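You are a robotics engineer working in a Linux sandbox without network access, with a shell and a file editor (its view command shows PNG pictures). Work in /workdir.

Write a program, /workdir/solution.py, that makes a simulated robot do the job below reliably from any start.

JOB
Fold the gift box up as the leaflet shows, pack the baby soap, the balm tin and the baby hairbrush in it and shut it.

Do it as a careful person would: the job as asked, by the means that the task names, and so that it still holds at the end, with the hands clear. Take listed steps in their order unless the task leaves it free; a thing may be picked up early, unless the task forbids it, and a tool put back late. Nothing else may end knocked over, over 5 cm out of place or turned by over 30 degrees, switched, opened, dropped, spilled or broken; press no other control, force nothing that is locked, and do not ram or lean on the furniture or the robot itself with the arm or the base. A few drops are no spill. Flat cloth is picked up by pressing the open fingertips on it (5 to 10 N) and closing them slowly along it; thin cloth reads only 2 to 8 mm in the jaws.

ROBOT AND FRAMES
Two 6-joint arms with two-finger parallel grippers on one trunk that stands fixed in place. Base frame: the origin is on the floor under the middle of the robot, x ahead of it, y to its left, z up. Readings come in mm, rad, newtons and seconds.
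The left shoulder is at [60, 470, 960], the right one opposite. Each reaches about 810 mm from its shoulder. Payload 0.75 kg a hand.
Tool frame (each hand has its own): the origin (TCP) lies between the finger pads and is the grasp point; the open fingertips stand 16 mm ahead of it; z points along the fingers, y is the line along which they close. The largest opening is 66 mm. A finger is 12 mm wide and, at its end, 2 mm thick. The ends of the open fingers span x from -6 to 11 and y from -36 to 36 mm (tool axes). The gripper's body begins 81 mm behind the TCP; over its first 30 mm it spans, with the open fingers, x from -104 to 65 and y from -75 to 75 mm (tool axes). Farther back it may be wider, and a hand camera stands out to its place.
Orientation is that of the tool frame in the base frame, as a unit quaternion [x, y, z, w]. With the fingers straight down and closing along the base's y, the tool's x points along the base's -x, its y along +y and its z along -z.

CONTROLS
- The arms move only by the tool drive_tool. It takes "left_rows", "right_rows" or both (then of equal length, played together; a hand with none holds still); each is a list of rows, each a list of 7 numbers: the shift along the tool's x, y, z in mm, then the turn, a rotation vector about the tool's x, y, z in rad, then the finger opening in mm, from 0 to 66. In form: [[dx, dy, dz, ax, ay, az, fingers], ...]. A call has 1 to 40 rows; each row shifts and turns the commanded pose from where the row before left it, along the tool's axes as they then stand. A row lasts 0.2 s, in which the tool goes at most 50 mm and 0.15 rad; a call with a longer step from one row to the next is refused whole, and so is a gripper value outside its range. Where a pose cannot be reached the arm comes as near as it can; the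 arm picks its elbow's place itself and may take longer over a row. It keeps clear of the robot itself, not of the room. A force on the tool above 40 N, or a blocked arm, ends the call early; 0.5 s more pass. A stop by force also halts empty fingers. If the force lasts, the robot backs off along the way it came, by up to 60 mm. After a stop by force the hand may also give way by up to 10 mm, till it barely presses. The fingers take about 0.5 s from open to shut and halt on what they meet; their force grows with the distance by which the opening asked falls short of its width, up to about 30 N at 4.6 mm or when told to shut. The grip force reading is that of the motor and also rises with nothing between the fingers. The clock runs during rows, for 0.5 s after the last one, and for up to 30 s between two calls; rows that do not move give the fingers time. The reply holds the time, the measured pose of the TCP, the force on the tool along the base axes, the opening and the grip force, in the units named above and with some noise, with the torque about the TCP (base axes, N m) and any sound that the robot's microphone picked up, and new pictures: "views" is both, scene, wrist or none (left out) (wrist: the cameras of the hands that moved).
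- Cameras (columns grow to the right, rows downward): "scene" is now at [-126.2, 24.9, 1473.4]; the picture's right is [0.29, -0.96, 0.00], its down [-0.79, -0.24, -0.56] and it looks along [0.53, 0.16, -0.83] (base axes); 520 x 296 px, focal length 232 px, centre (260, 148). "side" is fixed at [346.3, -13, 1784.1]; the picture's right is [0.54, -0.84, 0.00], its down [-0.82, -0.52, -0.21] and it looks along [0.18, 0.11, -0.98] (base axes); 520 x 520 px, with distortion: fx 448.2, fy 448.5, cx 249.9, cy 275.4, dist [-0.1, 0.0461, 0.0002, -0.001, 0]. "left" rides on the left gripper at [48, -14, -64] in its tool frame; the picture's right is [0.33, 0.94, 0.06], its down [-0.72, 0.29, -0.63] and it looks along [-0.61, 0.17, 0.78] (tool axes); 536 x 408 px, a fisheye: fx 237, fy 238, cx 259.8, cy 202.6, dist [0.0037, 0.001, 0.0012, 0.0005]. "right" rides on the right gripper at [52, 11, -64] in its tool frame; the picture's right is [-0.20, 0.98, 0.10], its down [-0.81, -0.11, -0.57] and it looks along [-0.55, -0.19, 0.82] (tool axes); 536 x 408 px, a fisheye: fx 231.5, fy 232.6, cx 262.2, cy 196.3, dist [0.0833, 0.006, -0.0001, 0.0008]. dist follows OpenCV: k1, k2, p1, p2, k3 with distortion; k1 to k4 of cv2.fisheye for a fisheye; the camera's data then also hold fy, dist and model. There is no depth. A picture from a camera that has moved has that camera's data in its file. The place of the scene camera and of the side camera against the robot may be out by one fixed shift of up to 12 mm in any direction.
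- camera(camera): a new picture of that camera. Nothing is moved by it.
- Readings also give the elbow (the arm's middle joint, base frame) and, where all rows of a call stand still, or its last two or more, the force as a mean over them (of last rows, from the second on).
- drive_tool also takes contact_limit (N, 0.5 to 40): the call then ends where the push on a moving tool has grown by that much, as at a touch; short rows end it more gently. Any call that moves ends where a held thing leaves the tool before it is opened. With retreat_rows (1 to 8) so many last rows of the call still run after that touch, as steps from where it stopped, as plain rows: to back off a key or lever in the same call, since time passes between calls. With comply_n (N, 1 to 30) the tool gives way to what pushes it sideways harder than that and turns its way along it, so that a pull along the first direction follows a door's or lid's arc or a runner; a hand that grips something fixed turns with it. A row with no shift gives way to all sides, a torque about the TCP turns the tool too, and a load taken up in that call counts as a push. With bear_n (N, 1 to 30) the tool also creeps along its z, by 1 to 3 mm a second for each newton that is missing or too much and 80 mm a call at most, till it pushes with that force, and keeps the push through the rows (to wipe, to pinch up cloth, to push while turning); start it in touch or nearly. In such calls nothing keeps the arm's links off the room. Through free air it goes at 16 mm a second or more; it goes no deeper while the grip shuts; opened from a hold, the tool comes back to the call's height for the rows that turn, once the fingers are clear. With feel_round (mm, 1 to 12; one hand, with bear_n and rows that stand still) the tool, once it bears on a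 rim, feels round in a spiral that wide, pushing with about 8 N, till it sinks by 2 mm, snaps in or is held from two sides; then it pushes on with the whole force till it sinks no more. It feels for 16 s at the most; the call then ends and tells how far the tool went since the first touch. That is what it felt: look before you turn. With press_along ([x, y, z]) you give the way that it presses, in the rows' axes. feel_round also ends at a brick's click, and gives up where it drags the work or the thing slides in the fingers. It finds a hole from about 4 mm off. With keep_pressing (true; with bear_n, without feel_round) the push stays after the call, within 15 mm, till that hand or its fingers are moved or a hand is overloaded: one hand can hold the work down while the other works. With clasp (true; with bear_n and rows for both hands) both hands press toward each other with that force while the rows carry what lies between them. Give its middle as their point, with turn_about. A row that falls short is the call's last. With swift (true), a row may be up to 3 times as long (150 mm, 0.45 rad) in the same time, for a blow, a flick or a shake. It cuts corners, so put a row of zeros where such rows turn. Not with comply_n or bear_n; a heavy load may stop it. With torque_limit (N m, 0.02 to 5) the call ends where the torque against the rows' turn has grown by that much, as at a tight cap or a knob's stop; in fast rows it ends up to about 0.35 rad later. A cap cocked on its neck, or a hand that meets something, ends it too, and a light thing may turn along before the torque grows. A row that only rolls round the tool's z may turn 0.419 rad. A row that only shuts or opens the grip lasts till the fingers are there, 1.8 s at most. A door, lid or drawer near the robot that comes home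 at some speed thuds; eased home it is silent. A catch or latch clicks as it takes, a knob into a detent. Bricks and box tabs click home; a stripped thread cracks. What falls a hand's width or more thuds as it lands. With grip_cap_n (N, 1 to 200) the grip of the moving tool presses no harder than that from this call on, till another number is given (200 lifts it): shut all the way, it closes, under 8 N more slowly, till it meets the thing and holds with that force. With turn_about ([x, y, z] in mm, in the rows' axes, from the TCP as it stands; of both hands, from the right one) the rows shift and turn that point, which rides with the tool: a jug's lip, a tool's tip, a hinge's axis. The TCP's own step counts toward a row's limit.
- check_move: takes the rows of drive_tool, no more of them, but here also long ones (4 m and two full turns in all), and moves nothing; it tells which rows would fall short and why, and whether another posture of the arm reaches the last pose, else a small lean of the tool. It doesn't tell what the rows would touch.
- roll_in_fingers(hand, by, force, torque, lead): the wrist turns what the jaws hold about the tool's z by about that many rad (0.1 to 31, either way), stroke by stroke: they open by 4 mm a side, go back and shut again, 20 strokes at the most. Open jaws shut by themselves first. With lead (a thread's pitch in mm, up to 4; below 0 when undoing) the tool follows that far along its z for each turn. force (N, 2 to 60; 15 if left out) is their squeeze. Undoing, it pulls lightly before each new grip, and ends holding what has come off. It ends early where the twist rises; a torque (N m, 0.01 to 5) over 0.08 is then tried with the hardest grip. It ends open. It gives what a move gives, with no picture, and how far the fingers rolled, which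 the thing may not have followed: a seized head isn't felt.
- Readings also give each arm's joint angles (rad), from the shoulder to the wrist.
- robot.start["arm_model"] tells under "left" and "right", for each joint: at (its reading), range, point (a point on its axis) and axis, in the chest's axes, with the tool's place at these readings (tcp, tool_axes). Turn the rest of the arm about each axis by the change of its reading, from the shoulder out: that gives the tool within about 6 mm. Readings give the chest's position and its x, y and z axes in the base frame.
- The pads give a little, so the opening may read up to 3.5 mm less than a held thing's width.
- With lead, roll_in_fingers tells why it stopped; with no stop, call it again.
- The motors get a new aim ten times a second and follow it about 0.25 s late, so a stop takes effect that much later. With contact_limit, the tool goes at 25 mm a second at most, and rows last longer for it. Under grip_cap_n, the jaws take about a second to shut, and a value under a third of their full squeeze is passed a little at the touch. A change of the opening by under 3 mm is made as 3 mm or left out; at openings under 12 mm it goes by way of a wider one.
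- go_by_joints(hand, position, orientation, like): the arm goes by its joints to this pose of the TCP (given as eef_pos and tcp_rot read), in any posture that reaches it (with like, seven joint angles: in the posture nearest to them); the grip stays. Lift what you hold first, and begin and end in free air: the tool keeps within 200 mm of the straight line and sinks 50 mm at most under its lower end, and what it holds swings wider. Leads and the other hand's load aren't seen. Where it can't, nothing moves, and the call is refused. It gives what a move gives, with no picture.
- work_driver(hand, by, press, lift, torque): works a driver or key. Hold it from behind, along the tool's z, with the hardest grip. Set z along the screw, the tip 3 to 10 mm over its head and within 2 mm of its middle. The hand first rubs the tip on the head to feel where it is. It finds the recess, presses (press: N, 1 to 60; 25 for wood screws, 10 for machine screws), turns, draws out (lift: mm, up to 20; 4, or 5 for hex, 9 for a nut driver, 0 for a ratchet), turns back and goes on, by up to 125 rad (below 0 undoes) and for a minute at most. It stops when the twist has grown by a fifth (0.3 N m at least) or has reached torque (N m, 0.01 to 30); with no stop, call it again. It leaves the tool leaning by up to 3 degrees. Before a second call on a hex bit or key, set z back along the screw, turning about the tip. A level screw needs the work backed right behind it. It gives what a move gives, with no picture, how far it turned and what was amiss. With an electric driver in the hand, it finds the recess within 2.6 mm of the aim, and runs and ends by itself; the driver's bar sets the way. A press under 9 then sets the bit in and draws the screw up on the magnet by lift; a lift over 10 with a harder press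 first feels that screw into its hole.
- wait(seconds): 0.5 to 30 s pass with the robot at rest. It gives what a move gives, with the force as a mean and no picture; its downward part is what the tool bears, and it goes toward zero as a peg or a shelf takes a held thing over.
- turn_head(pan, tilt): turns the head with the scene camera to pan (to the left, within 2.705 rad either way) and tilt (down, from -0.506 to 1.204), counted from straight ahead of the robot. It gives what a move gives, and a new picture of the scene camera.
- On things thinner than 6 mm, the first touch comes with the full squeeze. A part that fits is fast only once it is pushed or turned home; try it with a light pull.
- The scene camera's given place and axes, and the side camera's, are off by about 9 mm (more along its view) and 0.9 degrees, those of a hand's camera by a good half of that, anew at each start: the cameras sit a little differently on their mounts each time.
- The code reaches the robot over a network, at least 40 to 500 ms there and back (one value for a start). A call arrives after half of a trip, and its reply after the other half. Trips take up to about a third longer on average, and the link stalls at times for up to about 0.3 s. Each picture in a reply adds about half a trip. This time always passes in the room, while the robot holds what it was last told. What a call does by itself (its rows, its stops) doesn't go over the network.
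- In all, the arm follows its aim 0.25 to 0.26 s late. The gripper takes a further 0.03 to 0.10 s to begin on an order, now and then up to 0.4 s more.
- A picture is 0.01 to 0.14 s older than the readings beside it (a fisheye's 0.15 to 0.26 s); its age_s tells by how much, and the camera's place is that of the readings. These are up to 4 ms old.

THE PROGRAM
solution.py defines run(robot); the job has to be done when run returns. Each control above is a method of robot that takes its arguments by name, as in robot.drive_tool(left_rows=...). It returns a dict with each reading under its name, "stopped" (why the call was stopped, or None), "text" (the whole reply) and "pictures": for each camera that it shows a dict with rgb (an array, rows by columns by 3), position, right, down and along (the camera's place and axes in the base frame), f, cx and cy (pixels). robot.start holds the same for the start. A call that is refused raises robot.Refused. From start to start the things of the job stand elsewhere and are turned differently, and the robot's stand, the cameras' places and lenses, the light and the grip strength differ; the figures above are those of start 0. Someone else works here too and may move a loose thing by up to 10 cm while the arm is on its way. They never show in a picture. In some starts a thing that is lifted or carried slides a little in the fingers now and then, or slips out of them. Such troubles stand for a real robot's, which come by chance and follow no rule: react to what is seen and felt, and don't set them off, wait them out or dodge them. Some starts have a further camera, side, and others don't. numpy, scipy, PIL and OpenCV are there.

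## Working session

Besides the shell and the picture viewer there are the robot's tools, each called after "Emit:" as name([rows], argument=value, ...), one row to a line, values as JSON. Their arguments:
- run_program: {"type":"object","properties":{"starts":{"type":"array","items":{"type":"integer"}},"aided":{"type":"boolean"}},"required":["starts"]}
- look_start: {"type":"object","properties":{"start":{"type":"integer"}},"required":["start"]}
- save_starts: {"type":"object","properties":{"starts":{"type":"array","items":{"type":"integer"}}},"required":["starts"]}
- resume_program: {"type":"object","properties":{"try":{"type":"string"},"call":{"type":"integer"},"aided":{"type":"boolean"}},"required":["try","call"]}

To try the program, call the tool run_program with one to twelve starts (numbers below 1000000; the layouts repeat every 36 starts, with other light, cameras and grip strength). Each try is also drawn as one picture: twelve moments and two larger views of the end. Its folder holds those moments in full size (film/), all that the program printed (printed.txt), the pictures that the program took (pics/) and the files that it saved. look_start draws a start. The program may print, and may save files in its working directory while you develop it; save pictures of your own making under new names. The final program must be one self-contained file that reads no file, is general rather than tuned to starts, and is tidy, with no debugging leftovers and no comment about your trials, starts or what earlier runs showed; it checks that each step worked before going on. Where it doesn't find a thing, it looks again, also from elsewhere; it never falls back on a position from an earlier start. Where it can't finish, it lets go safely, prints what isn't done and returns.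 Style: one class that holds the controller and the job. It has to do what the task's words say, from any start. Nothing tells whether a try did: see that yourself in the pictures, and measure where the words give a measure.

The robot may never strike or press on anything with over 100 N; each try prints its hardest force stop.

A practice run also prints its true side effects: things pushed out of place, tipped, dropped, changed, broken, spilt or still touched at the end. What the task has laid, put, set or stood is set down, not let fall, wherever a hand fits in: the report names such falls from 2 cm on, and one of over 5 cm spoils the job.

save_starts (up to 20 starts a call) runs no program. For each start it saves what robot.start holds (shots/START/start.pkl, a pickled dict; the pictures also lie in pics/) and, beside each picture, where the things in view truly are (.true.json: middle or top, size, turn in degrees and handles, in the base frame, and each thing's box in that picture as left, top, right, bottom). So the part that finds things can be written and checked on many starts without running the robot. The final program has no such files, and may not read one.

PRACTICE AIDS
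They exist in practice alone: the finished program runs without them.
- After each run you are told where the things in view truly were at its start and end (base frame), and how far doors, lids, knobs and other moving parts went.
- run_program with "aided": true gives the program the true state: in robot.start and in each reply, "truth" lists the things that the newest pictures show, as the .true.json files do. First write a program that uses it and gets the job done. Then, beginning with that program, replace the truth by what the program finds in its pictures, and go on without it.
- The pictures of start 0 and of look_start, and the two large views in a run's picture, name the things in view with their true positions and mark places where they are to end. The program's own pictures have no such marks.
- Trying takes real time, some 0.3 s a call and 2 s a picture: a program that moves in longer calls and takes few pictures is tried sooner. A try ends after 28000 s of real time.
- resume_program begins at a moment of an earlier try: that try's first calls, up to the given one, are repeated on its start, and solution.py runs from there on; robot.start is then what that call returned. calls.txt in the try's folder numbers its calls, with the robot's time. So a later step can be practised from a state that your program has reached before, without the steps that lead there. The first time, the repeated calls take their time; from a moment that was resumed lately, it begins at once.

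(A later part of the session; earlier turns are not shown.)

```bash
cd /workdir && cat src/e_fold.py
```

```text
    # ---- Folding

    def hold_down(self, arm, hold, force):
        above, down = hold
        self.reach(arm, above)
        self.move({arm: [Way(down.tip + 7 * Z, down.rot)]})
        self.settle(arm, within=2.5)
        down = down._replace(push=-force * Z)
        self.move({arm: [down]}, pace=4)
        return down

    def here(self, arm):
        tip, rot = self.fingertips(arm)
        return Way(self.in_box(tip), spin(Z, -self.pose[3]) @ rot, self.grip[arm])

    def withdraw(self, *arms, by=70.0):
        """Ease off where the hands are, then lift them."""
        self.move({arm: [shifted(self.here(arm), lift * Z) for lift in (0, 10, by)] for arm in arms})

    def plan_bite(self, name):
        middle, out, width, places, _ = FLAT_FOLDS[name]
        options = []
        for place, sway, roll in product(places, (-36, -27, -15, 0, 15, 27, 36), (-90, 90)):
            jaws = Jaws(middle + place * np.cross(Z, out), out, pointing(bearing(-out), 0, sway, roll))
            ways = [astride(jaws, *at) for at in ((width - 62, -2, 66), (-35, BITE_TILT, 50), (-44, 25, 20))]
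            options.append(((sway / 15) ** 2 + (place / 70) ** 2, [shifted(ways[0], 70 * Z), *ways], jaws))
        return self.choose(options, self.standing(but=[name]))

    def heel(self, arm, jaws):
        """How far out from the crease the inner finger stands."""
        here = self.here(arm)
        across = here.rot[:, 1] * np.sign(here.rot[:, 1] @ jaws.out)
        return (here.tip - self.opening(arm) / 2 * across - jaws.crease) @ jaws.out

    def opening(self, arm):
        return self.reading[arm + "_grip_width"]

    def bite(self, plan, name):
        """With one finger pressing beside the crease, squeeze a panel's edge with the other and roll it over."""
        (_, arm, (_, _, jaws)), goal = plan, FLAT_FOLDS[name].overbend
        width, angle = FLAT_FOLDS[name].width, self.angles[name] + (name == "inner wall") * self.angles["wall top"]
        edge, height = width * np.cos(np.radians(angle)) + angle / 30, width * np.sin(np.radians(angle))
        level, press = astride(jaws, max(edge - 62, -width - 2), -2.6 if angle < 6 else 1, 66), BITE_PRESS
        self.park(OTHER[arm])
        self.reach(arm, shifted(level, 70 * Z))
        self.move({arm: [shifted(level, (6 + height) * Z)]})
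        self.settle(arm)
        if height > 3:
            self.move({arm: [shifted(level, 5 * Z)]}, pace=15)
        self.move({arm: [level, level._replace(push=-press * Z)]}, pace=3)
        if angle < 6:
            for tilt, cap in ((-2.6, 9), (0.5, 9), (6, 12), (15, 14), (24, 14), (BITE_TILT, 13)):
                press += 0.6 * (BITE_PRESS - self.reading[arm + "_force"][2])
                way = astride(jaws, self.heel(arm, jaws), tilt, self.opening(arm) - 3 * (tilt < 0))
                self.move({arm: [way._replace(grip=width - 1, push=-press * Z - 3 * jaws.out)] * (4 if tilt < 0 else 1)},
                          pace=0.7 if tilt > 1 else 1.5, grip_cap_n=cap)
                if self.opening(arm) < width + 0.5:
                    break
        else:
            if angle <= 30:
                steps = [(1, 9), (10, 11), (22, 12), (BITE_TILT, 12)]
            else:
                steps = [(1, 9), (15, 16)] + [(BITE_TILT, 20)] * 2 + [(min(BITE_TILT, 185 - goal), 20)] * (angle > 50)
            for n, (tilt, cap) in enumerate(steps):
                heel, opening = self.heel(arm, jaws), self.opening(arm)
                if angle <= 30 and opening < edge + 0.5:
                    break
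                least = max(opening - 13, 19, -heel * np.sin(np.radians(goal)) / np.sin(np.radians(goal - BITE_TILT)) - 3,
                            (edge + 1) * (angle <= 30))
                way = astride(jaws, heel, tilt, max(least, opening - np.interp(angle, (20, 45), (0 if n else 3, 13))))
                self.move({arm: [way._replace(grip=least, push=-press * Z)] * (1 if n else 4)},
                          pace=np.interp(angle, (5, 25), (1.2, 3)), grip_cap_n=cap)
        heel, opening = self.heel(arm, jaws), self.opening(arm)
        ways = [astride(jaws, heel, tilt, wider)._replace(push=-10 * Z) for wider in np.r_[opening:66:5, 66]]
        self.move({arm: [ways[0]._replace(grip=self.grip[arm]), *ways]})
        self.withdraw(arm)

    def plan_side(self, side):
        crease, out, options = PANELS[side].hinge, unit(PANELS[side].hinge), []
        sweep = np.r_[self.angles[side] - 14, np.linspace(self.angles[side], 140, 7), np.linspace(140, self.overbend["side"], 3)[1:]]
        for y, (rot, cost) in product((-35, 0, 35), zip(ANY_TURNS, ANY_COSTS)):
            if rot[:, 2] @ out < 0.4:
                ways = []
                for angle, a in zip(sweep, np.radians(sweep)):
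                    radial, ahead = np.cos(a) * out + np.sin(a) * Z, np.cos(a) * Z - np.sin(a) * out
                    ends = np.vstack([finger_section(rot, Z, 9), finger_section(rot, Z, -5)])
                    corner = ends[(ends @ ahead).argmax()]
                    tip = crease + y * Y + (39 - (angle > 115) * corner @ radial) * radial - (corner @ ahead + CARD / 2) * ahead
                    ways.append(Way(tip, rot, 0.0, np.interp(angle, (138, 155), (6, 17)) * ahead * bool(ways)))
                ways = [shifted(ways[0], 13 * out + 50 * Z), shifted(ways[0], 13 * out), *ways[1:]]
                options.append((cost + abs(y) / 50, ways[:2] + ways[4::3], ways))
        return self.pairs(options, [side], lambda arm: self.holds(arm, product(-out[0] * np.array([5, 40]), (-55, 0, 55))))[0]

    def fold_side(self, plan, _):
        """Sweep a half-raised side wall far over, while the other hand holds the floor down."""
        _, arm, (_, _, ways), hold = plan
        self.park(arm)
        self.hold_down(OTHER[arm], hold, 18)
        self.reach(arm, ways[0])
        self.settle(arm, within=2.5)
        self.move({arm: ways[1:2]}, pace=15)
        self.move({arm: ways[2:-3]}, pace=7)
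        self.track(arm, ways[-3:] + ways[-1:])
        self.move({arm: [way._replace(push=ZERO) for way in ways[-3:-8:-1]]}, pace=8)
        self.withdraw(arm, by=55)
        self.withdraw(OTHER[arm])

    def plan_ear(self, name):
        side = PANELS[name].parent
        (up, inward), out = self.side_axes(side), unit(PANELS[name].hinge)
        crease, options = PANELS[side].hinge + PANELS[name].hinge + 29 * up, []
        sweep = np.radians(np.linspace(self.angles[name] - 18, self.overbend["ear"], 10))
        for rot, cost in zip(ANY_TURNS, ANY_COSTS):
            ends = np.vstack([finger_section(rot, up, 18), finger_section(rot, up, -5)])
            ways = []
            for a in sweep:
                radial, ahead = np.cos(a) * out + np.sin(a) * inward, np.cos(a) * inward - np.sin(a) * out
                tip = crease + (38 - ends.mean(0) @ radial) * radial - ((ends @ ahead).max() + CARD / 2) * ahead
                ways.append(Way(tip, rot, 0.0, 1.4 * ahead * bool(ways)))
            ways = [Way(ways[0].tip + 50 * Z, rot), *ways]
            options.append((cost, ways[:2] + ways[4::3], ways))
        return self.pairs(options, [name], lambda arm: self.holds(arm, [(0, -out[1] * y) for y in (30, 55)], side), side)[0]

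    def fold_ear(self, plan, _):
        """Sweep an ear far round, while the other hand holds the floor down and props the side wall."""
        _, arm, (_, _, ways), hold = plan
        self.park(arm)
        self.hold_down(OTHER[arm], hold, 10)
        self.reach(arm, ways[0])
        self.settle(arm, within=2.5)
        self.move({arm: ways[1:2]}, pace=15)
        self.move({arm: ways[2:-1]}, pace=7)
        self.track(arm, ways[-1:] * 2, pace=7)
        self.move({arm: [way._replace(push=ZERO) for way in ways[-2:-7:-1]]}, pace=12)
        self.withdraw(arm, by=55)
        self.withdraw(OTHER[arm])

    def plan_press(self, spots, moving):
        """A hand that comes down with shut fingers across an edge that runs along x, at one of these spots."""
        options = [(cost + 4 * rank, [Way(spot + (overhang(rot) + height) * Z, rot) for height in (45, 0)], None)
                   for rank, spot in enumerate(spots) for rot, cost in zip(ANY_TURNS, ANY_COSTS)
                   if abs(rot[1, 0]) > 0.85 and abs(rot[2, 0]) < 0.1]
        return self.choose(options, self.standing(but=moving))

    def plan_true(self, side):
        frames, spots = panel_frames(np.zeros(4), self.angles), []
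        for ear in EARS[side][::-1]:
            rot, shift = frames[ear]
            edge = shift + rot @ (133.6 * unit(PANELS[side].hinge) + 120 * unit(PANELS[ear].hinge))
            spots.append(np.r_[edge[:2], 45.5])
        return self.plan_press(spots, [side])

    def true_side(self, plan, _):
        """Set a side wall upright by pressing one of its ears down to the floor."""
        _, arm, (_, (above, down), _) = plan
        self.park(OTHER[arm])
        self.reach(arm, above)
        self.move({arm: [shifted(down, 13 * Z)]})
        self.settle(arm)
        self.move({arm: [down._replace(push=-2 * Z)]}, pace=3)
        self.withdraw(arm)

    def plan_front(self, path):
        """A hand that takes its leading fingertip along a path round the front crease, and one that holds the box."""
        options = []
        for x, sway, roll in product((-35, 0, 35), (-32, -16, 0, 16, 32), (-90, 90)):
            ways = []
            for y, z, lean, grip, *push in path:
                rot = turn(X, lean) @ pointing(90, 0, sway, roll)
                tip = PANELS["front wall"].hinge + [x, y, z + overhang(rot)] - grip / 2 * turn(X, lean) @ Y
                ways.append(Way(tip, rot, grip, np.r_[0, push]))
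            ways = [shifted(ways[0], 60 * Z), *ways]
            options.append(((sway / 22) ** 2 + (x / 50) ** 2, ways[-1::-2], ways))
        spots = list(product((-45, -25, 0, 25, 45), (10, 35, 55)))
        return self.pairs(options, FRONT, lambda arm: [h for h in self.holds(arm, spots) if h[1][0].rot[2, 2] < -0.78])[0]

    def begin_front(self, plan, force):
        _, arm, (_, _, ways), hold = plan
        self.park(arm)
        self.hold_down(OTHER[arm], hold, force)
        self.reach(arm, ways[0])
        self.move({arm: ways[1:2]}, grip_cap_n=200)
        self.settle(arm, within=2)
        return arm, ways[2:]

    def front_edge(self):
        rot, shift = panel_frames(np.zeros(4), self.angles)["inner wall"]
        return (shift + rot @ [0, -195, 0] - PANELS["front wall"].hinge)[1:]

    def plan_rise(self):
        y, z = self.front_edge()
        below = min(z - 1.5, 12)
        path = [(y - 14, z - below, 28, 0, 0, 0), (y - 1, z - below, 28, 0, 4, 0)]
        for a in np.radians(np.arange(bearing([-y, z]) + 14, 108, 12)):
            path.append((-92 * np.cos(a) - 2, 92 * np.sin(a) - below, 28, 0, np.interp(a, (0.4, 1), (5, 2)), 0))
        return self.plan_front(path)

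    def raise_front(self, plan):
        """Take the inner wall's edge on a fingertip round the front crease."""
        arm, ways = self.begin_front(plan, 16)
        for way in ways:
            self.track(arm, [way])
        self.move({arm: [shifted(way, 15 * Z)._replace(push=ZERO) for way in ways[-2:-5:-1]]})
        self.withdraw(arm, by=40)
        self.withdraw(OTHER[arm])

    def plan_roll(self):
        y, z = self.front_edge()
        arc = np.radians(np.linspace(self.angles["front wall"] + 8, 86, 4))
        path = [(y - 16, 66 * np.sin(arc[0]), 30, 44, 0, 0)] + [(-66 * np.cos(a), 66 * np.sin(a), 30, 44, 2, 0) for a in arc]
        return self.plan_front(path + TUCK_PATH)

    def roll_front(self, plan):
        """One finger takes the inner wall over the ears and down, while the other backs the front wall."""
        arm, ways = self.begin_front(plan, 17)
        for way in ways:
            self.track(arm, [way])
        for grip in (19, 13, 7, 0):
            way = shifted(ways[-1], (max(grip + 4, 9) - ways[-1].grip) / 2 * Y)
            self.move({arm: [way._replace(grip=grip, push=ZERO)] * 3})
        base = self.here(arm)
        self.move({arm: [base._replace(push=-9 * Y)] * 2})
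        for grip in (13, 17, 21, 25):
            way = shifted(base, -(grip - 8.4) / 2 * Y)._replace(grip=grip, push=-9 * Y)
            self.move({arm: [way] * 3})
        for force in range(8, -7, -1):
            self.move({arm: [way._replace(push=-force * Y)] * 8})
        self.move({arm: [self.here(arm)._replace(grip=66.0)] * 4}, grip_cap_n=200)
        self.withdraw(arm)
        self.withdraw(OTHER[arm])

    def plan_crest(self, x):
        return self.plan_press([np.array([x, -86, WALL + CARD])], FRONT)

    def press_crest(self, plan, _):
        """Press the rolled wall's crest, so that its tabs go into their slots."""
        _, arm, (_, (above, down), _) = plan
        self.park(OTHER[arm])
        self.hold_down(arm, (above, down), 5)
        for force in (5, 12, 19, 26, 31):
            self.move({arm: [down._replace(push=-force * Z)]})
        self.withdraw(arm)

    # ---- The lid

    def plan_lift(self):
        options, hinge = [], PANELS["back wall"].hinge
        for x, (goal, lean), sway, roll in product((-78, 78), ((86, 30), (76, 20), (64, 8)), (-8, 4, 16), (0, 180)):
            ways = [Way(hinge + turn(X, back) @ [x, 116, 24],
                        turn(X, lean * back / goal) @ pointing(90, 0, sway * np.sign(-x), roll))
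                    for back in np.linspace(self.angles["back wall"], goal, 9)]
            grasp = ways[0]._replace(grip=36.0)
            options.append(((86 - goal) / 4 + (sway / 12 - 0.3) ** 2, [shifted(grasp, 60 * Z), grasp, *ways[2::3]], ways))
        return self.pairs(options, ["back wall"], lambda arm: self.holds(arm, list(product((-40, 0, 40), (-45, -25)))))[0]

    def lift_lid(self, plan):
        """Pinch a wing lightly, so that it can pivot, and lift the lid, which folds the back wall up."""
        _, arm, (_, (above, grasp, *_), ways), hold = plan
        self.park(arm)
        self.hold_down(OTHER[arm], hold, 16)
        self.reach(arm, above)
        self.settle(arm, within=2.5)
        self.move({arm: [grasp]}, pace=15)
        self.move({arm: ways[:1] * 6}, grip_cap_n=9)
        self.move({arm: [way._replace(push=np.cross(X, unit(way.tip - 91.5 * Y)) * 1.5) for way in ways[1:]]}, pace=8)
        self.move({arm: ways[-2:-6:-1]}, pace=12)
        inward = -np.sign(grasp.tip[0]) * X
        self.move({arm: [shifted(ways[-5], by * inward)._replace(grip=30.0) for by in (8, 19, 19, 0)]}, grip_cap_n=200)
        self.move({arm: [shifted(self.here(arm), [0, -30, 50])]})
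        self.withdraw(arm)
        self.withdraw(OTHER[arm])

    def behind_lid(self, rot, x, back, lid):
        """The way that has shut fingers against the lid's far edge or its outer face."""
        axes, shift = panel_frames(np.zeros(4), {"back wall": back, "lid": lid})["lid"]
        edge, inward = shift + axes @ [x, 315.9, 0], axes[:, 2]
        tip = edge - np.interp(back + lid, (110, 142, 160), (25, 117, 114)) * axes[:, 1]
        if back + lid < 90:
            below = min(25, edge[2] - overhang(rot) - 2)
            tip = edge - below * Z - finger_section(rot, Z, below)[:, 1].min() * Y
        depth = ((tip - edge + finger_section(rot, Z, -9)) @ inward).max() + CARD / 2
        return Way(tip - max(depth, 0) * inward, rot, 0.0, 1.2 * inward)

    def tucks(self, arm):
        """Options for taking the flap's edge on a finger in over the front wall's crest."""
        rot, shift = panel_frames(np.zeros(4), {**self.angles, "back wall": 90, "lid": 70})["flap"]
        edge, options = shift + rot @ (356 * Y), []
        for sway, (roll, lean) in product((-30, -15, 0, 15, 30), ((180, 22), (90, 27), (-90, 27))):
            rot = turn(X, lean) @ pointing(90, 0, sway, roll)
            face = finger_section(rot, Z, 14)[:, 1].max()
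            start, end = edge - [0, face + 9, 14], np.array([0, -77 - face, WALL + 5 + overhang(rot)])
            ways = [Way(start + [0, -45, 25], rot), Way(end, rot, 0.0, 4 * Y), Way(start, rot), Way(start + 9 * Y, rot, 0.0, 2 * Y)]
            options.append(((sway / 22) ** 2 + (abs(roll) == 90), ways, None))
        return options

    def plan_shut(self):
        back, lid = self.angles["back wall"], self.angles["lid"]
        path = [(a, lid) for a in np.linspace(back, 90, 5)] + [(90, a) for a in (*np.linspace(lid, 36, 4)[1:], 44, 52, 61, 70, 84, 91)]
        options = []
        for sway, roll in product((-30, -15, 0, 15, 30), (90, -90)):
            ways = []
            for at in path:
                tilt = turn(X, -np.interp(sum(at), (60, 120), (38, 28)))
                way = self.behind_lid(tilt @ pointing(-90, 0, sway, roll), 0, *at)
                ways.append(shifted(way, 33 * tilt @ Y)._replace(grip=66.0))
            start = shifted(ways[0], 45 * Y)._replace(push=ZERO)
            ways = [shifted(start, 90 * Z), start, *ways]
            options.append(((sway / 22) ** 2, ways[-1::-2], ways))
        return self.pairs(options, ["back wall"], self.tucks)[0]

    def shut_lid(self, plan):
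        """One hand swings the lid over; the other holds the box, and then guides the flap in."""
        _, arm, (_, _, ways), (ready, tucked, *approach) = plan
        other = OTHER[arm]
        self.park(arm)
        crest = Way(np.array([0, -88, WALL + CARD / 2 + overhang(ready.rot)]), ready.rot)
        self.hold_down(other, (shifted(crest, 60 * Z), crest), 14)
        self.move({other: [crest._replace(push=3 * Y - 14 * Z)]})
        self.reach(arm, ways[0])
        self.move({arm: ways[1:2]})
        self.move({arm: ways[2:-6]}, pace=10)
        self.withdraw(other, by=25)
        self.move({other: [ready]})
        for way in ways[-6:-2]:
            self.move({arm: [way]}, pace=10)
        self.track(arm, ways[-3:-2] * 2)
        self.move({other: approach[:1]})
        self.settle(other, within=2)
        self.move({other: [approach[1], tucked]}, pace=4)
        self.move({arm: [ways[-2]._replace(push=-10 * Z)]}, pace=3)
        self.move({other: [Way(tucked.tip + [0, -20, 8], tucked.rot), ready]})
        self.move({arm: [ways[-1]._replace(push=-16 * Z)]}, pace=3)
        self.move({arm: [shifted(self.here(arm), [0, 10, 10])]})
        self.withdraw(arm)
```

```bash
cd /workdir && cat src/f_slide.py src/g_pack.py src/h_job.py
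```

```text
    # ---- Sliding the box over the table

    def plan_stroke(self, arm, spots, step):
        """The best (cost, ways) to press on one of these spots (cost, x, y) and take it through a step of the box's pose."""
        shift, options = step[:3] @ spin(Z, self.pose[3]), []
        for own, *spot in spots:
            for cost, (above, down), _ in self.holds(arm, [spot]):
                tips = [spin(Z, t * step[3]) @ down.tip + t * shift for t in np.linspace(0, 1, 4)]
                pushes = DRAG_FORCE * (0.5 * unit(np.gradient(tips, axis=0)) - Z)
                options.append((own + cost, [above, *[Way(tip, down.rot, 0.0, push) for tip, push in zip(tips, pushes)]], None))
        rated = self.rate(arm, options, self.standing())
        return (rated[0][0], rated[0][1][1]) if rated else (np.inf, None)

    def plan_slide(self, gap):
        """Strokes that take the box some of the way: of both hands, which can turn it too, or of one."""
        flat = set(PANELS) - set(self.standing())
        ends = {"right": (("inner wall", -170), ("front wall", -116), ("floor", -30), ("floor", 40)),
                "left": (("lid", 280), ("lid", 220))}
        ahead, plans = unit(gap[:3]) @ spin(Z, self.pose[3]), []
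        middle = [(abs(np.cross(ahead, [x, y - BALANCE, 0])[2]) / 8 + np.hypot(x, y - BALANCE) / 60
                   + max(0, -ahead @ [x, y - BALANCE, 0]) / 10, x, y)
                  for x, y in product((-65, -30, 0, 30, 65), (-55, -20, 15, 50, 68, 116, 170, 230))]
        for share in (1, 0.7, 0.4):
            both = {arm: self.plan_stroke(arm, [(n + abs(x) / 50, x, y) for n, (name, y) in enumerate(ends[arm])
                                                for x in (-50, 0, 50) if name in flat], share * gap) for arm in ARMS}
            for own, strokes in [(0, both)] + [(1 + 60 * abs(gap[3]), {arm: self.plan_stroke(arm, middle, share * gap * [1, 1, 0, 0])})
                                               for arm in ARMS]:
                plans.append((own + 25 * (1 - share) + max(cost for cost, _ in strokes.values()), strokes))
        cost, strokes = min(plans, key=lambda plan: plan[0])
        if np.isinf(cost):
            raise Setback("the box is out of reach")
        return {arm: ways for arm, (_, ways) in strokes.items()}

    def slide_box(self, goal, within=12):
        for _ in range(7):
            self.clear_way(np.linspace(self.pose, goal, 6))
            strokes = self.plan_slide((goal - self.pose) * [1, 1, 0, 1])
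            for arm, ways in strokes.items():
                self.hold_down(arm, ways[:2], DRAG_FORCE)
            self.move({arm: ways[1:2] for arm, ways in strokes.items()})
            self.move({arm: ways[2:] for arm, ways in strokes.items()}, pace=6)
            self.withdraw(*strokes)
            self.find_box(self.head_view())
            if np.linalg.norm((goal - self.pose) * [1, 1, 0, 150]) < within:
                return
        raise Setback("the box does not slide as it should")

    def berths(self):
        """Poses in which the box lies safely on the table, clear of the leaflet, and how far from handy each is."""
        poses = np.array(list(product(range(340, 501, 15), range(-160, 161, 20), [self.pose[2]], np.radians(range(-30, 46, 15)))))
        turns = np.swapaxes(spin(Z, poses[:, 3]), 1, 2)
        footing = self.on_table(poses[:, None, :3] + np.array(list(product((-80, 80), (-60, 250), [0]))) @ turns).min(1)
        outline = poses[:, None, :3] + edge_ends(np.zeros(4), self.angles)[0, ::3] @ turns
        room = cKDTree(self.leaflet).query(outline)[0].min(1)
        costs = np.hypot((poses[:, 0] - 408 - 100 * poses[:, 3]) / 20, (poses[:, 1] - 20) / 35) + 6 * abs(poses[:, 3])
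        costs += np.maximum(10 - footing, 0) / 3 + np.maximum(100 - room, 0) / 15
        able = (footing > -25) & (room > 30)
        return poses[able], costs[able]

    def cost_at(self, pose, step):
        """How hard a step would be with the box in a pose and nothing loose round it."""
        here, things = self.pose, self.things
        self.pose, self.things = pose, {}
        try:
            return step.plan(*step.details)[0]
        except Setback:
            return np.inf
        finally:
            self.pose, self.things = here, things

    def bring_within_reach(self, step):
        """Slide the box where a step is much easier there than here."""
        poses, costs = self.berths()
        best, goal = self.cost_at(self.pose, step) - 14, None
        costs = costs + np.linalg.norm((poses - self.pose) * [1, 1, 0, 200], axis=1) / 40
        for k in np.argsort(costs)[:400]:
            if costs[k] + 4 >= best:
                break
            if (cost := costs[k] + self.cost_at(poses[k], step)) < best:
                best, goal = cost, poses[k]
        if goal is not None:
            self.slide_box(goal)
            self.look()

    # ---- Carrying the loose things

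    def find_things(self, view):
        """Look over the table for the things that are not packed."""
        for name in SIZES:
            if name not in self.packed:
                self.things.pop(name, None)
        for name in SIZES:
            if name not in self.packed:
                for _, thing in self.sightings(view, name, np.array([480, 0, self.pose[2]]), (300, 620), 4, headings(name, 15))[:1]:
                    self.things[name] = thing

    def spot(self, view, name, place):
        """A thing as a hand's view shows it at or near a place, or None."""
        for _, rough in self.sightings(view, name, place, (150, 150), 3, headings(name, 10))[:1]:
            for score, thing in self.sightings(view, name, rough.centre, (90, 90), 1.5, rough.heading + np.arange(-6, 7, 2))[:1]:
                return thing if score > 0.45 else None

    def close_look(self, name, place):
        centre = self.in_box(place)
        return self.spot(self.hand_view(centre + 190 * Z, centre + 50 * turn(Z, np.arange(0, 360, 30)) @ X), name, place)

    def grasps(self, name):
        thing, options = self.things[name], []
        centre, heading = self.in_box(thing.centre), thing.heading - np.degrees(self.pose[3])
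        sways = (0, 10, 18, 25, 31, 37) if name == "brush" else (0, 8, 14)
        for about, lean, sway in product(range(0, 360, 30 if name == "tin" else 180), range(-45, 46, 9), {*sways, *np.negative(sways)}):
            rot = pointing(heading + about, lean, sway)
            height = overhang(rot) + GRIP_WIDTH[name] / 2 * abs(rot[2, 1])
            tip = np.r_[centre[:2], GRIP_HEIGHT[name]] + rot[:, 2] * (height - GRIP_HEIGHT[name]) / rot[2, 2]
            grasp = Way(tip, rot, min(66.0, GRIP_WIDTH[name] + 24))
            options.append(((lean / 25) ** 2 + (sway / 10) ** 2, [shifted(grasp, 40 * Z), grasp], None))
        del self.things[name]
        rated = {arm: self.rate(arm, options, self.standing())[:30] for arm in ARMS}
        self.things[name] = thing
        return rated

    def plan_carry(self, name, places, arms=ARMS):
        """The best (cost, arm, grasp, release, thing as laid) that take a thing to one of these places (cost, thing)."""
        grasps, thing, plans = self.grasps(name), self.things.pop(name), []
        for arm in arms:
            near = sorted((place for place in places if np.linalg.norm(place[1].centre - SHOULDER[arm]) < 720), key=lambda p: p[0])
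            options = []
            for (cost, (_, (_, grasp), _), _), (own, laid) in product(grasps[arm], near[:100] + near[100::15]):
                rot = turn(Z, laid.heading - thing.heading)
                tip = rot @ (grasp.tip - self.in_box(thing.centre)) + self.in_box(laid.centre)
                release = Way(tip, rot @ grasp.rot, GRIP_WIDTH[name] + 12)
                options.append((cost + own, [shifted(release, 70 * Z), release], (grasp, release, laid)))
            plans += [(cost, arm, *option[2]) for cost, option, _ in self.rate(arm, options, self.standing())[:1]]
        self.things[name] = thing
        if not plans:
            raise Setback(f"the {name} is out of reach")
        return min(plans, key=lambda plan: plan[0])

    def hover(self, name, places):
        """Bring an open hand over a thing and follow it until it is seen to lie as planned."""
        for _ in range(4):
            _, arm, grasp, _, _ = self.plan_carry(name, places)
            self.park(OTHER[arm])
            self.reach(arm, shifted(grasp, 55 * Z)._replace(grip=66.0))
            before = self.things.pop(name)
            thing = self.spot(self.snap(arm), name, before.centre) or self.close_look(name, before.centre)
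            if thing is None:
                raise Setback(f"the {name} is not where it was")
            self.things[name] = thing
            if np.linalg.norm(thing.centre - before.centre) < 15:
                return self.plan_carry(name, places, [arm])
        raise Setback(f"the {name} does not lie still")

    def shut_on(self, arm, way, force):
        """Shut the jaws gently, until they stand."""
        for _ in range(8):
            before = self.opening(arm)
            self.move({arm: [way._replace(grip=0.0)] * 4}, grip_cap_n=force)
            if before - self.opening(arm) < 2:
                break
        return self.opening(arm)

    def set_down(self, arm, way, lift, width):
        held = way._replace(grip=0.0)
        self.reach(arm, shifted(held, lift))
        self.settle(arm, within=2.5)
        for ways in ([shifted(held, 12 * Z)], [held._replace(push=-1.5 * Z)]):
            if self.opening(arm) < width / 2:
                raise Setback("the thing has slipped out of the fingers")
            self.move({arm: ways}, pace=12)
        self.carrying = None
        self.move({arm: [way._replace(grip=min(66.0, width + 14))] * 3}, grip_cap_n=200)
        self.withdraw(arm, by=80)

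    def carry(self, name, places):
        _, arm, grasp, release, laid = self.hover(name, places)
        lift, raised = (72 if self.standing() else 40) * Z, abs(grasp.rot[2, 1]) * (grasp.grip - GRIP_WIDTH[name]) / 2 * Z
        self.reach(arm, shifted(grasp, 55 * Z))
        self.move({arm: [shifted(grasp, raised + 28 * Z)]})
        self.settle(arm, within=2)
        self.move({arm: [shifted(grasp, raised)]}, pace=10)
        width = self.shut_on(arm, grasp._replace(push=-1.5 * Z), 9)
        del self.things[name]
        self.packed.discard(name)
        if not -13 < width - GRIP_WIDTH[name] < 8:
            raise Setback(f"the {name} is not in the hand")
        self.carrying = arm
        try:
            self.move({arm: [shifted(grasp, by)._replace(grip=0.0) for by in (15 * Z, lift)]}, pace=15)
            self.set_down(arm, release, lift, width)
        except Setback:
            if self.carrying and self.shut_on(arm, self.here(arm), 9) > width / 2:
                self.withdraw(arm, by=40)
                self.set_down(arm, grasp, lift, width)
            raise
        finally:
            self.carrying = None
        self.things[name] = laid

    def places(self, name, centres, turns):
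        """A thing as it would lie at these centres and headings, its outlines, and its room from the other things."""
        laid = [Thing(centre + SIZES[name][2] / 2 * Z, heading, np.array(SIZES[name])) for centre, heading in product(centres, turns)]
        outlines = np.array([outline_of(thing)[::2] for thing in laid])
        others = np.vstack([self.leaflet] + [outline_of(thing) for other, thing in self.things.items() if other != name])
        return laid, outlines, cKDTree(others).query(outlines)[0].min(1)

    def room_from(self, poses, points):
        return np.min([card_distance(points, panel_frames(pose, self.angles)) for pose in poses], axis=(0, -1))

    def places_aside(self, name, poses):
        """Free places on the table; the better the clearer of these poses of the box and the nearer the right hand."""
        centres = level_grid(np.array([430, -250, self.pose[2] - 1]), (180, 280), 20).reshape(-1, 3)
        laid, outlines, room = self.places(name, centres[self.on_table(centres) > 35], range(0, 360, 45))
        edge, in_way = self.on_table(outlines).min(1), self.room_from(poses, outlines)
        costs = crowding(edge) + crowding(room - 5) + crowding(self.room_from([self.pose], outlines) - 5)
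        costs += np.interp(in_way, (20, 28, 70), (40, 6, 0)) + np.linalg.norm(outlines.mean(1)[:, :2] - [400, -360], axis=1) / 40
        return [place for place in zip(costs, laid) if np.isfinite(place[0])]

    def clear_way(self, poses):
        """Put aside what would be touched by the box in these poses."""
        for _ in range(8):
            self.find_things(self.head_view())
            in_way = [name for name, thing in self.things.items()
                      if name not in self.packed and self.room_from(poses, outline_of(thing)) < 14]
            if not in_way:
                return
            name = min(in_way, key=lambda name: self.things[name].centre[1])
            self.attempt(self.carry, name, self.places_aside(name, poses))
        raise Setback("there is no room for the box")

    def inset(self, outlines):
        """How far outlines lie within the part of the floor that the wings and the flap leave free, along x and y."""
        return (FREE_FLOOR[1] - abs(self.in_box(outlines)[..., :2] - FREE_FLOOR[0])).min(-2)

    def places_inside(self, name):
        """Free places in the box; the better the farther in a corner, while there is more to pack."""
        centres = self.pose[:3] + level_grid(np.r_[FREE_FLOOR[0], CARD / 2], (56, 56), 4).reshape(-1, 3) @ spin(Z, self.pose[3]).T
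        laid, outlines, room = self.places(name, centres, np.degrees(self.pose[3]) + np.arange(0, 360, 90))
        inset, more = self.inset(outlines), len(SIZES) - len(self.packed | {name})
        costs = np.where(inset.min(1) < 0, np.inf, crowding(2 * room - 5) + inset.min(1) / 4 * more + inset.sum(1) / 5 * (more == 1))
        return [place for place in zip(costs, laid) if np.isfinite(place[0])]

    def pack(self, _, name):
        """Take a thing into the box, or nearer to the right hand where no hand reaches both."""
        self.find_things(self.head_view())
        if name not in self.things:
            raise Setback(f"the {name} is not to be seen")
        self.carry(name, self.places_inside(name) + [(cost + 60, laid) for cost, laid in self.places_aside(name, [self.pose])])
        self.check_contents()

    def check_contents(self):
        view = self.hand_view((0, 0, 200), 70 * turn(Z, np.arange(0, 360, 30)) @ X)
        for name, thing in list(self.things.items()):
            if self.inset(outline_of(thing)).min() > -30:
                self.packed.discard(name)
                if seen := self.spot(view, name, self.things.pop(name).centre):
                    self.things[name] = seen
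                    if self.inset(outline_of(seen)).min() > -8:
                        self.packed.add(name)

    # ---- The job

    def survey(self):
        """Find the box, the table and the leaflet, and calibrate from a safe height."""
        for arm in ARMS:
            self.view_of(arm, self.robot.start["pictures"][arm])
        self.drive({arm: [(q, 66.0, ZERO, np.zeros(6)) for q in self.route(arm, [PARKED])] for arm in ARMS})
        self.robot.turn_head(pan=0.12, tilt=0.88)
        view = self.snap("scene")
        if self.find_box(view) < 0.25:
            raise Setback("the box is not to be seen")
        self.find_leaflet(view)
        self.calibrate(4, [280])
        self.find_leaflet(view)
        self.find_table(view)
        self.margin = 0.0

    def arrange(self):
        """Bring the box to where both hands reach it, with room round it."""
        poses, costs = self.berths()
        goal = poses[costs.argmin()]
        around = [goal + [x, y, 0, 0] for x, y in product((-25, 25), (-20, 20))]
        self.clear_way([*np.linspace(self.pose, goal, 6), *around])
        self.slide_box(goal)

    def let_go(self):
        """Free the hands from whatever they touch, and lift them."""
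        for arm in ARMS:
            here = self.here(arm)
            self.move({arm: [here._replace(grip=min(66.0, self.opening(arm) + 16 * (self.opening(arm) > 1)))] * 3}, grip_cap_n=200)
        for arm in sorted(ARMS, key=lambda arm: -self.tip_in_box(arm)[2]):
            if self.tip_in_box(arm)[2] < 130:
                self.withdraw(arm)

    def attempt(self, action, *details):
        """Whether an action goes through; after a setback the hands are freed."""
        for first in (True, False, False, False):
            try:
                action(*details) if first else self.let_go()
                return first
            except (Setback, self.robot.Refused) as setback:
                print("Setback:", str(setback).split("(the")[0])
        return False

    def bite_step(self, name, *moved):
        return Step(f"fold the {name}", self.plan_bite, self.bite, (name,), (name, *moved))

    def wall_step(self):
        """The next step for the side walls, their ears and the front wall."""
        angle, chain = self.angles, ("front wall", *EARS)
        rolled = angle["front wall"] > 82
        if rolled and self.clicks >= 2:
            return None
        if rolled:
            x = (0, 47, -47)[self.tries["press the tabs home"] % 3]
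            return Step("press the tabs home", self.plan_crest, self.press_crest, (x,), chain)
        self.clicks = 0
        for side, ears in EARS.items():
            if angle[side] < 50:
                return self.bite_step(side)
            if angle[side] < 89 and max(angle[ear] for ear in ears) < 25:
                return Step(f"set the {side} upright", self.plan_side, self.fold_side, (side,), (side, *ears))
        for side, ear in ((side, ear) for side in EARS for ear in EARS[side]):
            if angle[ear] < 80:
                return Step(f"fold the {ear}", self.plan_ear, self.fold_ear, (ear,), (side, ear))
        if self.front_edge()[1] < 8:
            return self.bite_step("inner wall")
        if angle["front wall"] < 30:
            return Step("raise the front wall", self.plan_rise, self.raise_front, (), chain)
        for side in EARS:
            if angle[side] < 87 and self.tries[f"true the {side}"] < 3:
                return Step(f"true the {side}", self.plan_true, self.true_side, (side,), (side,))
        return Step("roll the inner wall in", self.plan_roll, self.roll_front, (), chain)

    def lid_step(self):
        """The next step for the lid and what goes under it."""
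        angle = self.angles
        if angle["back wall"] + angle["lid"] > 175:
            return None
        for name, enough in (("right wing", 92), ("left wing", 92), ("flap", 42)):
            if angle[name] < enough and angle["back wall"] < 10:
                return self.bite_step(name)
        if angle["back wall"] < 16:
            return Step("raise the back wall", self.plan_lift, self.lift_lid, (), ("back wall",))
        for name in ("brush", "soap", "tin"):
            if name not in self.packed:
                return Step(f"pack the {name}", lambda name: [0], self.pack, (name,), ())
        return Step("shut the lid", self.plan_shut, self.shut_lid, (), ("back wall", "flap"))

    def do(self, step):
        self.bring_within_reach(step)
        step.act(step.plan(*step.details), *step.details)

    def fold_and_pack(self):
        """Do what the box still needs, measuring it after every step."""
        while step := self.wall_step() or self.lid_step():
            if self.tries[step.title] >= (14 if step.act == self.bite else 5):
                raise Setback(f"could not {step.title}")
            self.tries[step.title] += 1
            self.attempt(self.do, step)
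            self.insist(self.look, *step.moved)

    def insist(self, action, *details):
        if not any(self.attempt(action, *details) for _ in range(3)):
            raise Setback(f"could not {action.__name__}")
```

```bash
cd /workdir && cat src/aid.py; cat x.py; cat mk2.sh pr.sh ed.py; cat tmp/mock.py tmp/m1.py
```

```text
import pickle, time, copy, builtins, glob
np.set_printoptions(precision=2, suppress=True, linewidth=200)
class Logged:
    def __init__(s, robot): s.robot=robot; s.start=robot.start; s.Refused=robot.Refused; s.log=[dict(tag='start',r=robot.start)]; s.base=0
    def __getattr__(s, name):
        def call(**k):
            r=getattr(s.robot,name)(**k); s.log.append(dict(tag=name,r=r))
            if name=='drive_tool':
                if r['stopped']: print('   !',s.base+len(s.log)-1,r['stopped'][11:].replace('the force on the tool passed its limit at ','').split(';')[0].split('(the')[0])
                for l in r['text'].split('\n'):
                    if 'reach' in l or 'heard' in l: print('   !',s.base+len(s.log)-1,l[:160])
            return r
        return call
def tname(n): return n[9:].replace('lid wing','wing').replace('lid flap','flap')
def short(n): return ''.join(w[0] for w in n.split()) if ' ' in n else n
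I=lambda a,f='%.0f':','.join(f%x for x in a)
NAMES=dict(soap='baby soap',tin='balm tin',brush='baby hairbrush')
class Aided(GiftBoxJob):
    verbose=False;cheat=False
    def __init__(s, robot, resume=None):
        super().__init__(Logged(robot));s.T={}
        if resume:
            L=pickle.load(open(glob.glob(f'/workdir/runs/{resume[0]}*')[0]+'/log.pkl','rb'))
            s.restore([e for e in L if e.get('call')==resume[1]][-1]);s.robot.base=resume[1]
            for e in L: s.lens.update({n:{k:v for k,v in p.items() if k!='rgb'} for n,p in e['r'].get('pictures',{}).items()})
    def restore(s,e):
        s.__dict__.update(copy.deepcopy(e['state']));s.cost=[0];s.things={k:Thing(*t) for k,t in s.things.items()}
    def n(s): return s.robot.base+len(s.robot.log)-1
    def state(s): return {**copy.deepcopy({k:v for k,v in s.__dict__.items() if k not in('robot','things','blind','verbose','cheat','loud','last_step')}),'blind':dict(s.blind),'things':{k:tuple(t) for k,t in s.things.items()}}
    def mark(s, tag): s.robot.log[-1].update(mark=tag,call=s.n(),state=s.state())
    def snap(s,name):
        v=super().snap(name)
        if name=='scene': s.T={}
        s.T.update({t['name']:t for t in s.robot.log[-1]['r'].get('truth') or []});return v
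    def move(s,ways,*a,**k):
        super().move(ways,*a,**k)
        if s.verbose:
            T={}
            for c in [*ways,'scene']: T.update({t['name']:t for t in s.robot.camera(camera=c).get('truth') or []})
            R=spin(Z,s.pose[3])
            print('  ',s.n(),*[f"{a[0]}:({I(s.tip_in_box(a))}) m({I(s.miss(a))}) F({I(np.array(s.reading[a+'_force'])@R)}) w{s.opening(a):.0f}" for a in ways],*[f"{short(tname(n))}={t['now']:.0f}" for n,t in sorted(T.items()) if 'now' in t and abs(t['now']-s.angles[tname(n)])>3])
    def calibrate(s,*a):
        super().calibrate(*a);b=s.T.get('gift box',{'centre':s.pose[:3]})
        print(s.n(),'cal',I(s.pose*[1,1,1,57.3]),'err',I(s.pose[:3]-b['centre']),*[I(np.degrees(s.offsets[a]),'%.1f')+' '+I(s.shift[a]) for a in ARMS],'cpu %.0f'%time.process_time());s.mark('cal')
    def look(s,*a): s.was=s.pose.copy();return super().look(*a)
    def measure(s,views,poses,moved):
        s.robot.log[-1].update(before=s.state(),moved=moved,views=[(v.name,v.picture,v.joints) for v in views]);p=s.was;A=dict(s.angles)
        super().measure(views,poses,moved);T={tname(n):t['now'] for n,t in s.T.items() if 'now' in t}
        print(s.n(),'look',*(['d('+I((s.pose-p)*[1,1,1,57.3])+')'] if abs((s.pose-p)*[1,1,1,150]).max()>3 else []),*[f"{short(n)}={a:.0f}"+(f"/{T[n]:.0f}" if abs(T.get(n,a)-a)>1.5 else '') for n,a in s.angles.items() if abs(T.get(n,a)-a)>3 or abs(a-A[n])>3 or n in moved[:1]])
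        if s.cheat: s.angles.update(T)
        s.mark('look')
    def spot(s,view,name,*a):
        s.robot.log[-1].setdefault('spots',[]).append((s.state(),(view.name,view.picture,view.joints),name,a));t=super().spot(view,name,*a);T=s.T.get(NAMES[name]);b=s.T.get('gift box')
        print(s.n(),'see',name,t and I([*t.centre[:2],t.heading]),'%.2f'%s.last,t and T and b and 'err '+I([*(s.in_box(t.centre)-(np.array(T['centre'])-b['centre'])@spin(Z,s.pose[3]))[:2],(t.heading-T['yaw']+180)%360-180]));return t
    def sightings(s,*a):
        r=super().sightings(*a);s.last=r[0][0] if r else 0;return r
    def carry(s,name,places):
        super().carry(name,places);t=s.things[name];print(s.n(),'laid',name,I([*t.centre[:2],t.heading]));s.mark('laid')
    def plan_slide(s,gap):
        r=super().plan_slide(gap);print(s.n(),'slide from',I(s.pose*[1,1,1,57.3]),'gap',I(gap*[1,1,1,57.3]),*[a[0]+'('+I(w[1].tip[:2])+')%.0f'%np.linalg.norm(w[-1].tip-w[1].tip) for a,w in r.items()]);s.mark('slide');return r
    def do(s,step):
        p=step.plan
        def plan(*a):
            r=p(*a);s.cost=r[:2];return r
        if s.last_step and s.tries[s.last_step[0]]>s.last_step[1]: raise SystemError('halt')
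        s.verbose=any(w in step.title for w in s.loud)
        try: super().do(step._replace(plan=plan))
        finally: s.verbose=False;print(s.n(),step.title.replace('fold the ',''),'%.0f'%s.cost[0],*s.cost[1:],end=': ')
    cost=[0];loud=();last_step=None
    def save(s): print('end',s.n(),'cpu %.0f'%time.process_time());pickle.dump(s.robot.log,open('log.pkl','wb'))
_out=open('out.txt','w')
def print(*a,**k): builtins.print(*a,**k,file=_out,flush=True)
def run(robot):
    j=Aided(robot,('094_start3',239));j.cheat=True;j.loud=['set the right','roll'];j.last_step=('roll the inner wall in',1)
    try:
        j.fold_and_pack()
    except Exception:
        import traceback;print(traceback.format_exc()[-200:])
    j.save()
cat src/[a-h]_*.py src/aid.py $1 > solution.py
for d in $(ls -d /workdir/runs/$(ls /workdir/runs | tail -1 | cut -c1-3)*); do echo "== $(basename $d) last call: $(tail -1 $d/calls.txt | cut -c1-20)"; tail -c ${1:-5000} $d/out.txt; done
import re
def sub(f,a,b,n=1):
    s=open('/workdir/src/'+f).read();assert s.count(a)>=1,('missing',a[:60]);assert n!=1 or s.count(a)==1,('many',a[:60]);open('/workdir/src/'+f,'w').write(s.replace(a,b))
def put(f,name,text):
    """replace def/assignment `name` (method or top level) by text"""
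    s=open('/workdir/src/'+f).read();m=re.search(r'^( *)(def %s\(|%s = )'%(name,name),s,re.M);assert m,name
    k=len(m[1]);e=re.search(r'^ {0,%d}[^ \n})\]]'%k,s[m.end():],re.M);i=s.index('\n',m.end())+1
    e=re.search(r'^ {0,%d}[^ \n})\]]'%k,s[i:],re.M);end=i+e.start() if e else len(s)
    old=s[m.start():end];tail=old[len(old.rstrip('\n')):]
    open('/workdir/src/'+f,'w').write(s[:m.start()]+(text.strip('\n')+tail if text else '')+s[end:])
__name__='x';exec(open('/workdir/tmp/t1.py').read())
import sys
class Mock:
    class Refused(Exception): pass
    sound=''
    def __init__(s,st):
        _,j,sc,T,_=[x for x in scenes() if x[0]==st][0];j.find_table(sc);j.find_leaflet(sc)
        s.table,s.leaflet,s.pose,s.angles=j.table,j.leaflet,j.pose.copy(),dict(j.angles)
        s.things={n:Thing(np.array(T[NAMES[n]]['centre']),T[NAMES[n]]['yaw'],np.array(SIZES[n])) for n in SIZES if NAMES[n] in T}
        d=pickle.load(open('/workdir/shots/0/start.pkl','rb'));s.q={a:np.delete(d[a+'_joint angles'],2) for a in ARMS};s.w={a:66. for a in ARMS};s.held={};s.n=0;s.t=0
        s.cam={n:dict(d['pictures'][n]) for n in (*ARMS,'scene')};s.br={};s.head=(.3,.98)
        for a in ARMS:
            p,R=forward(a,s.q[a])[:2];s.br[a]=((s.cam[a]['position']-p)@R,R.T@camera_axes(s.cam[a]))
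        s.cmd={a:forward(a,s.q[a]+lag_terms(a,s.q[a],np.zeros(6))@LAG)[:2] for a in ARMS};s.start=s.read()
    def read(s):
        s.n+=1;r=dict(stopped=None,text=s.sound,clock=s.t,pictures={})
        for a in ARMS: r.update({a+'_joint angles':np.insert(s.q[a],2,0),a+'_grip_width':s.w[a],a+'_force':np.array([0,0,25.]),a+'_gripper_force':9})
        return r
    def wait(s,seconds): s.t+=seconds;return s.read()
    def turn_head(s,pan,tilt): s.head=pan,tilt;return s.read()
    def drive_tool(s,**k):
        for a in ARMS:
            for row in k.get(a+'_rows',[]):
                p,R=s.cmd[a];s.cmd[a]=p+R@row[:3],R@Rotation.from_rotvec(row[3:6]).as_matrix()
            if a+'_rows' in k:
                q=inverse(a,*s.cmd[a]);s.q[a]=q-lag_terms(a,q,np.zeros(6))@LAG;s.w[a]=row[6];p,R=forward(a,s.q[a])[:2];p=p+R@TIP
                if a in s.held:
                    n,c,h=s.held[a];s.things[n]=s.things[n]._replace(centre=p+R@c,heading=bearing(R@h))
                    if row[6]>GRIP_WIDTH[n]: del s.held[a]
                for n,t in s.things.items():
                    if row[6]<1 and np.linalg.norm(t.centre-p)<22: s.held[a]=n,(t.centre-p)@R,turn(Z,t.heading)[:,0]@R;s.w[a]=GRIP_WIDTH[n]-3
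        s.t+=.7+.2*max(len(k.get(a+'_rows',[])) for a in ARMS);return s.read()
    def camera(s,camera):
        c=dict(s.cam[camera])
        if camera in ARMS:
            p,R=forward(camera,s.q[camera])[:2];pl,ax=p+R@s.br[camera][0],R@s.br[camera][1]
        else: pl,ax=np.array([-115,11,1480.]),spin(Z,s.head[0])@spin(Y,s.head[1])@np.c_[-Y,-Z,X]
        c.update(position=pl,right=ax[:,0],down=ax[:,1],along=ax[:,2]);im=np.zeros_like(c['rgb']);im[:]=(160,155,150)
        im[draw_card(c,pl,ax,edge_ends(s.pose,s.angles))[0]>0]=(20,75,70)
        def poly(P,col): cv2.fillConvexPoly(im,cv2.convexHull(np.int32(16*to_pixels(c,(P-pl)@ax))),[float(x) for x in col],shift=4)
        a=np.linspace(0,6.28,40)
        for n,t in s.things.items():
            for pw,x,y,z,l,w,li,pk,ye,_ in LOOKS[n][2:]:
                P=np.c_[x+l*np.sign(np.cos(a))*abs(np.cos(a))**(2/pw),y+w*np.sign(np.sin(a))*abs(np.sin(a))**(2/pw),0*a+z-t.size[2]/2]@turn(Z,t.heading).T+t.centre
                if ((P-pl)@ax)[:,2].min()>0: poly(P,np.array([175,170,165])*np.exp(li+np.array([pk/2+ye/3,-pk/2+ye/3,-2*ye/3]))-15)
        if camera in ARMS:
            for sd in (1,-1): poly(np.array([(x+sl*b,sd*(s.w[camera]/2+y+fl*b),16-b) for (x,sl),(y,fl),b in product(((-1.3,-.349),(8.4,.209)),((0,.08),(1.56,.416)),(0,50))])@R.T+p,(15,15,15))
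        c['rgb']=im;s.n+=1
        T=[dict(name='gift box',centre=s.pose[:3].copy(),yaw=np.degrees(s.pose[3]))]+[dict(name='gift box '+n,now=a) for n,a in s.angles.items() if n!='floor']+[dict(name=NAMES[n],centre=t.centre,yaw=t.heading) for n,t in s.things.items()]
        return dict(stopped=None,text='',pictures={camera:c},truth=T)
class Dry(Aided):
    cheat=True
    def __init__(s,m): super().__init__(m);Dry.m=m
    def mark(s,tag): pass
    def state(s): return None
    def snap(s,n):
        v=super().snap(n);s.robot.log[-1]=dict(r={});return v
    def find_table(s,v): s.table=s.m.table
    def find_leaflet(s,v): s.leaflet=s.m.leaflet
    def plan_slide(s,gap):
        r=super().plan_slide(gap);w=list(r.values());a,b=[np.array([s.in_room(x[k]).tip for x in w]) for k in(1,-1)]
        d=np.radians(bearing(b[1]-b[0])-bearing(a[1]-a[0])) if len(w)>1 else 0
        s.m.pose=np.r_[b.mean(0)+spin(Z,d)@(s.m.pose[:3]-a.mean(0)),s.m.pose[3]+d];return r
    def bite(s,p,n):
        super().bite(p,n);A=s.m.angles;A[n]=min(A[n]+32,dict(s=88,w=96,f=50)[n.split()[-1][0]])
    def fold_ear(s,p,n): super().fold_ear(p,n);s.m.angles[n]=90;s.m.angles[PANELS[n].parent]=81
    def true_side(s,p,n): super().true_side(p,n);s.m.angles[n]=91
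    def raise_front(s,p): super().raise_front(p);s.m.angles['front wall']=50
    def roll_front(s,p): super().roll_front(p);s.m.angles.update({'front wall':90,'wall top':78,'inner wall':101})
    def press_crest(s,*a): s.m.sound='heard: click, click';super().press_crest(*a);s.m.sound='';s.m.angles.update({'front wall':89,'wall top':90,'inner wall':89})
    def lift_lid(s,p): super().lift_lid(p);s.m.angles['back wall']=25
    def shut_lid(s,p): super().shut_lid(p);s.m.angles.update({'back wall':88,'lid':93,'flap':86,'left wing':90,'right wing':90})
exec(open('/workdir/tmp/mock.py').read())
for st in map(int,sys.argv[1:]):
    m=Mock(st);j=Dry(m);j.survey();j.arrange();j.fold_and_pack();print(m.n,m.t)
```

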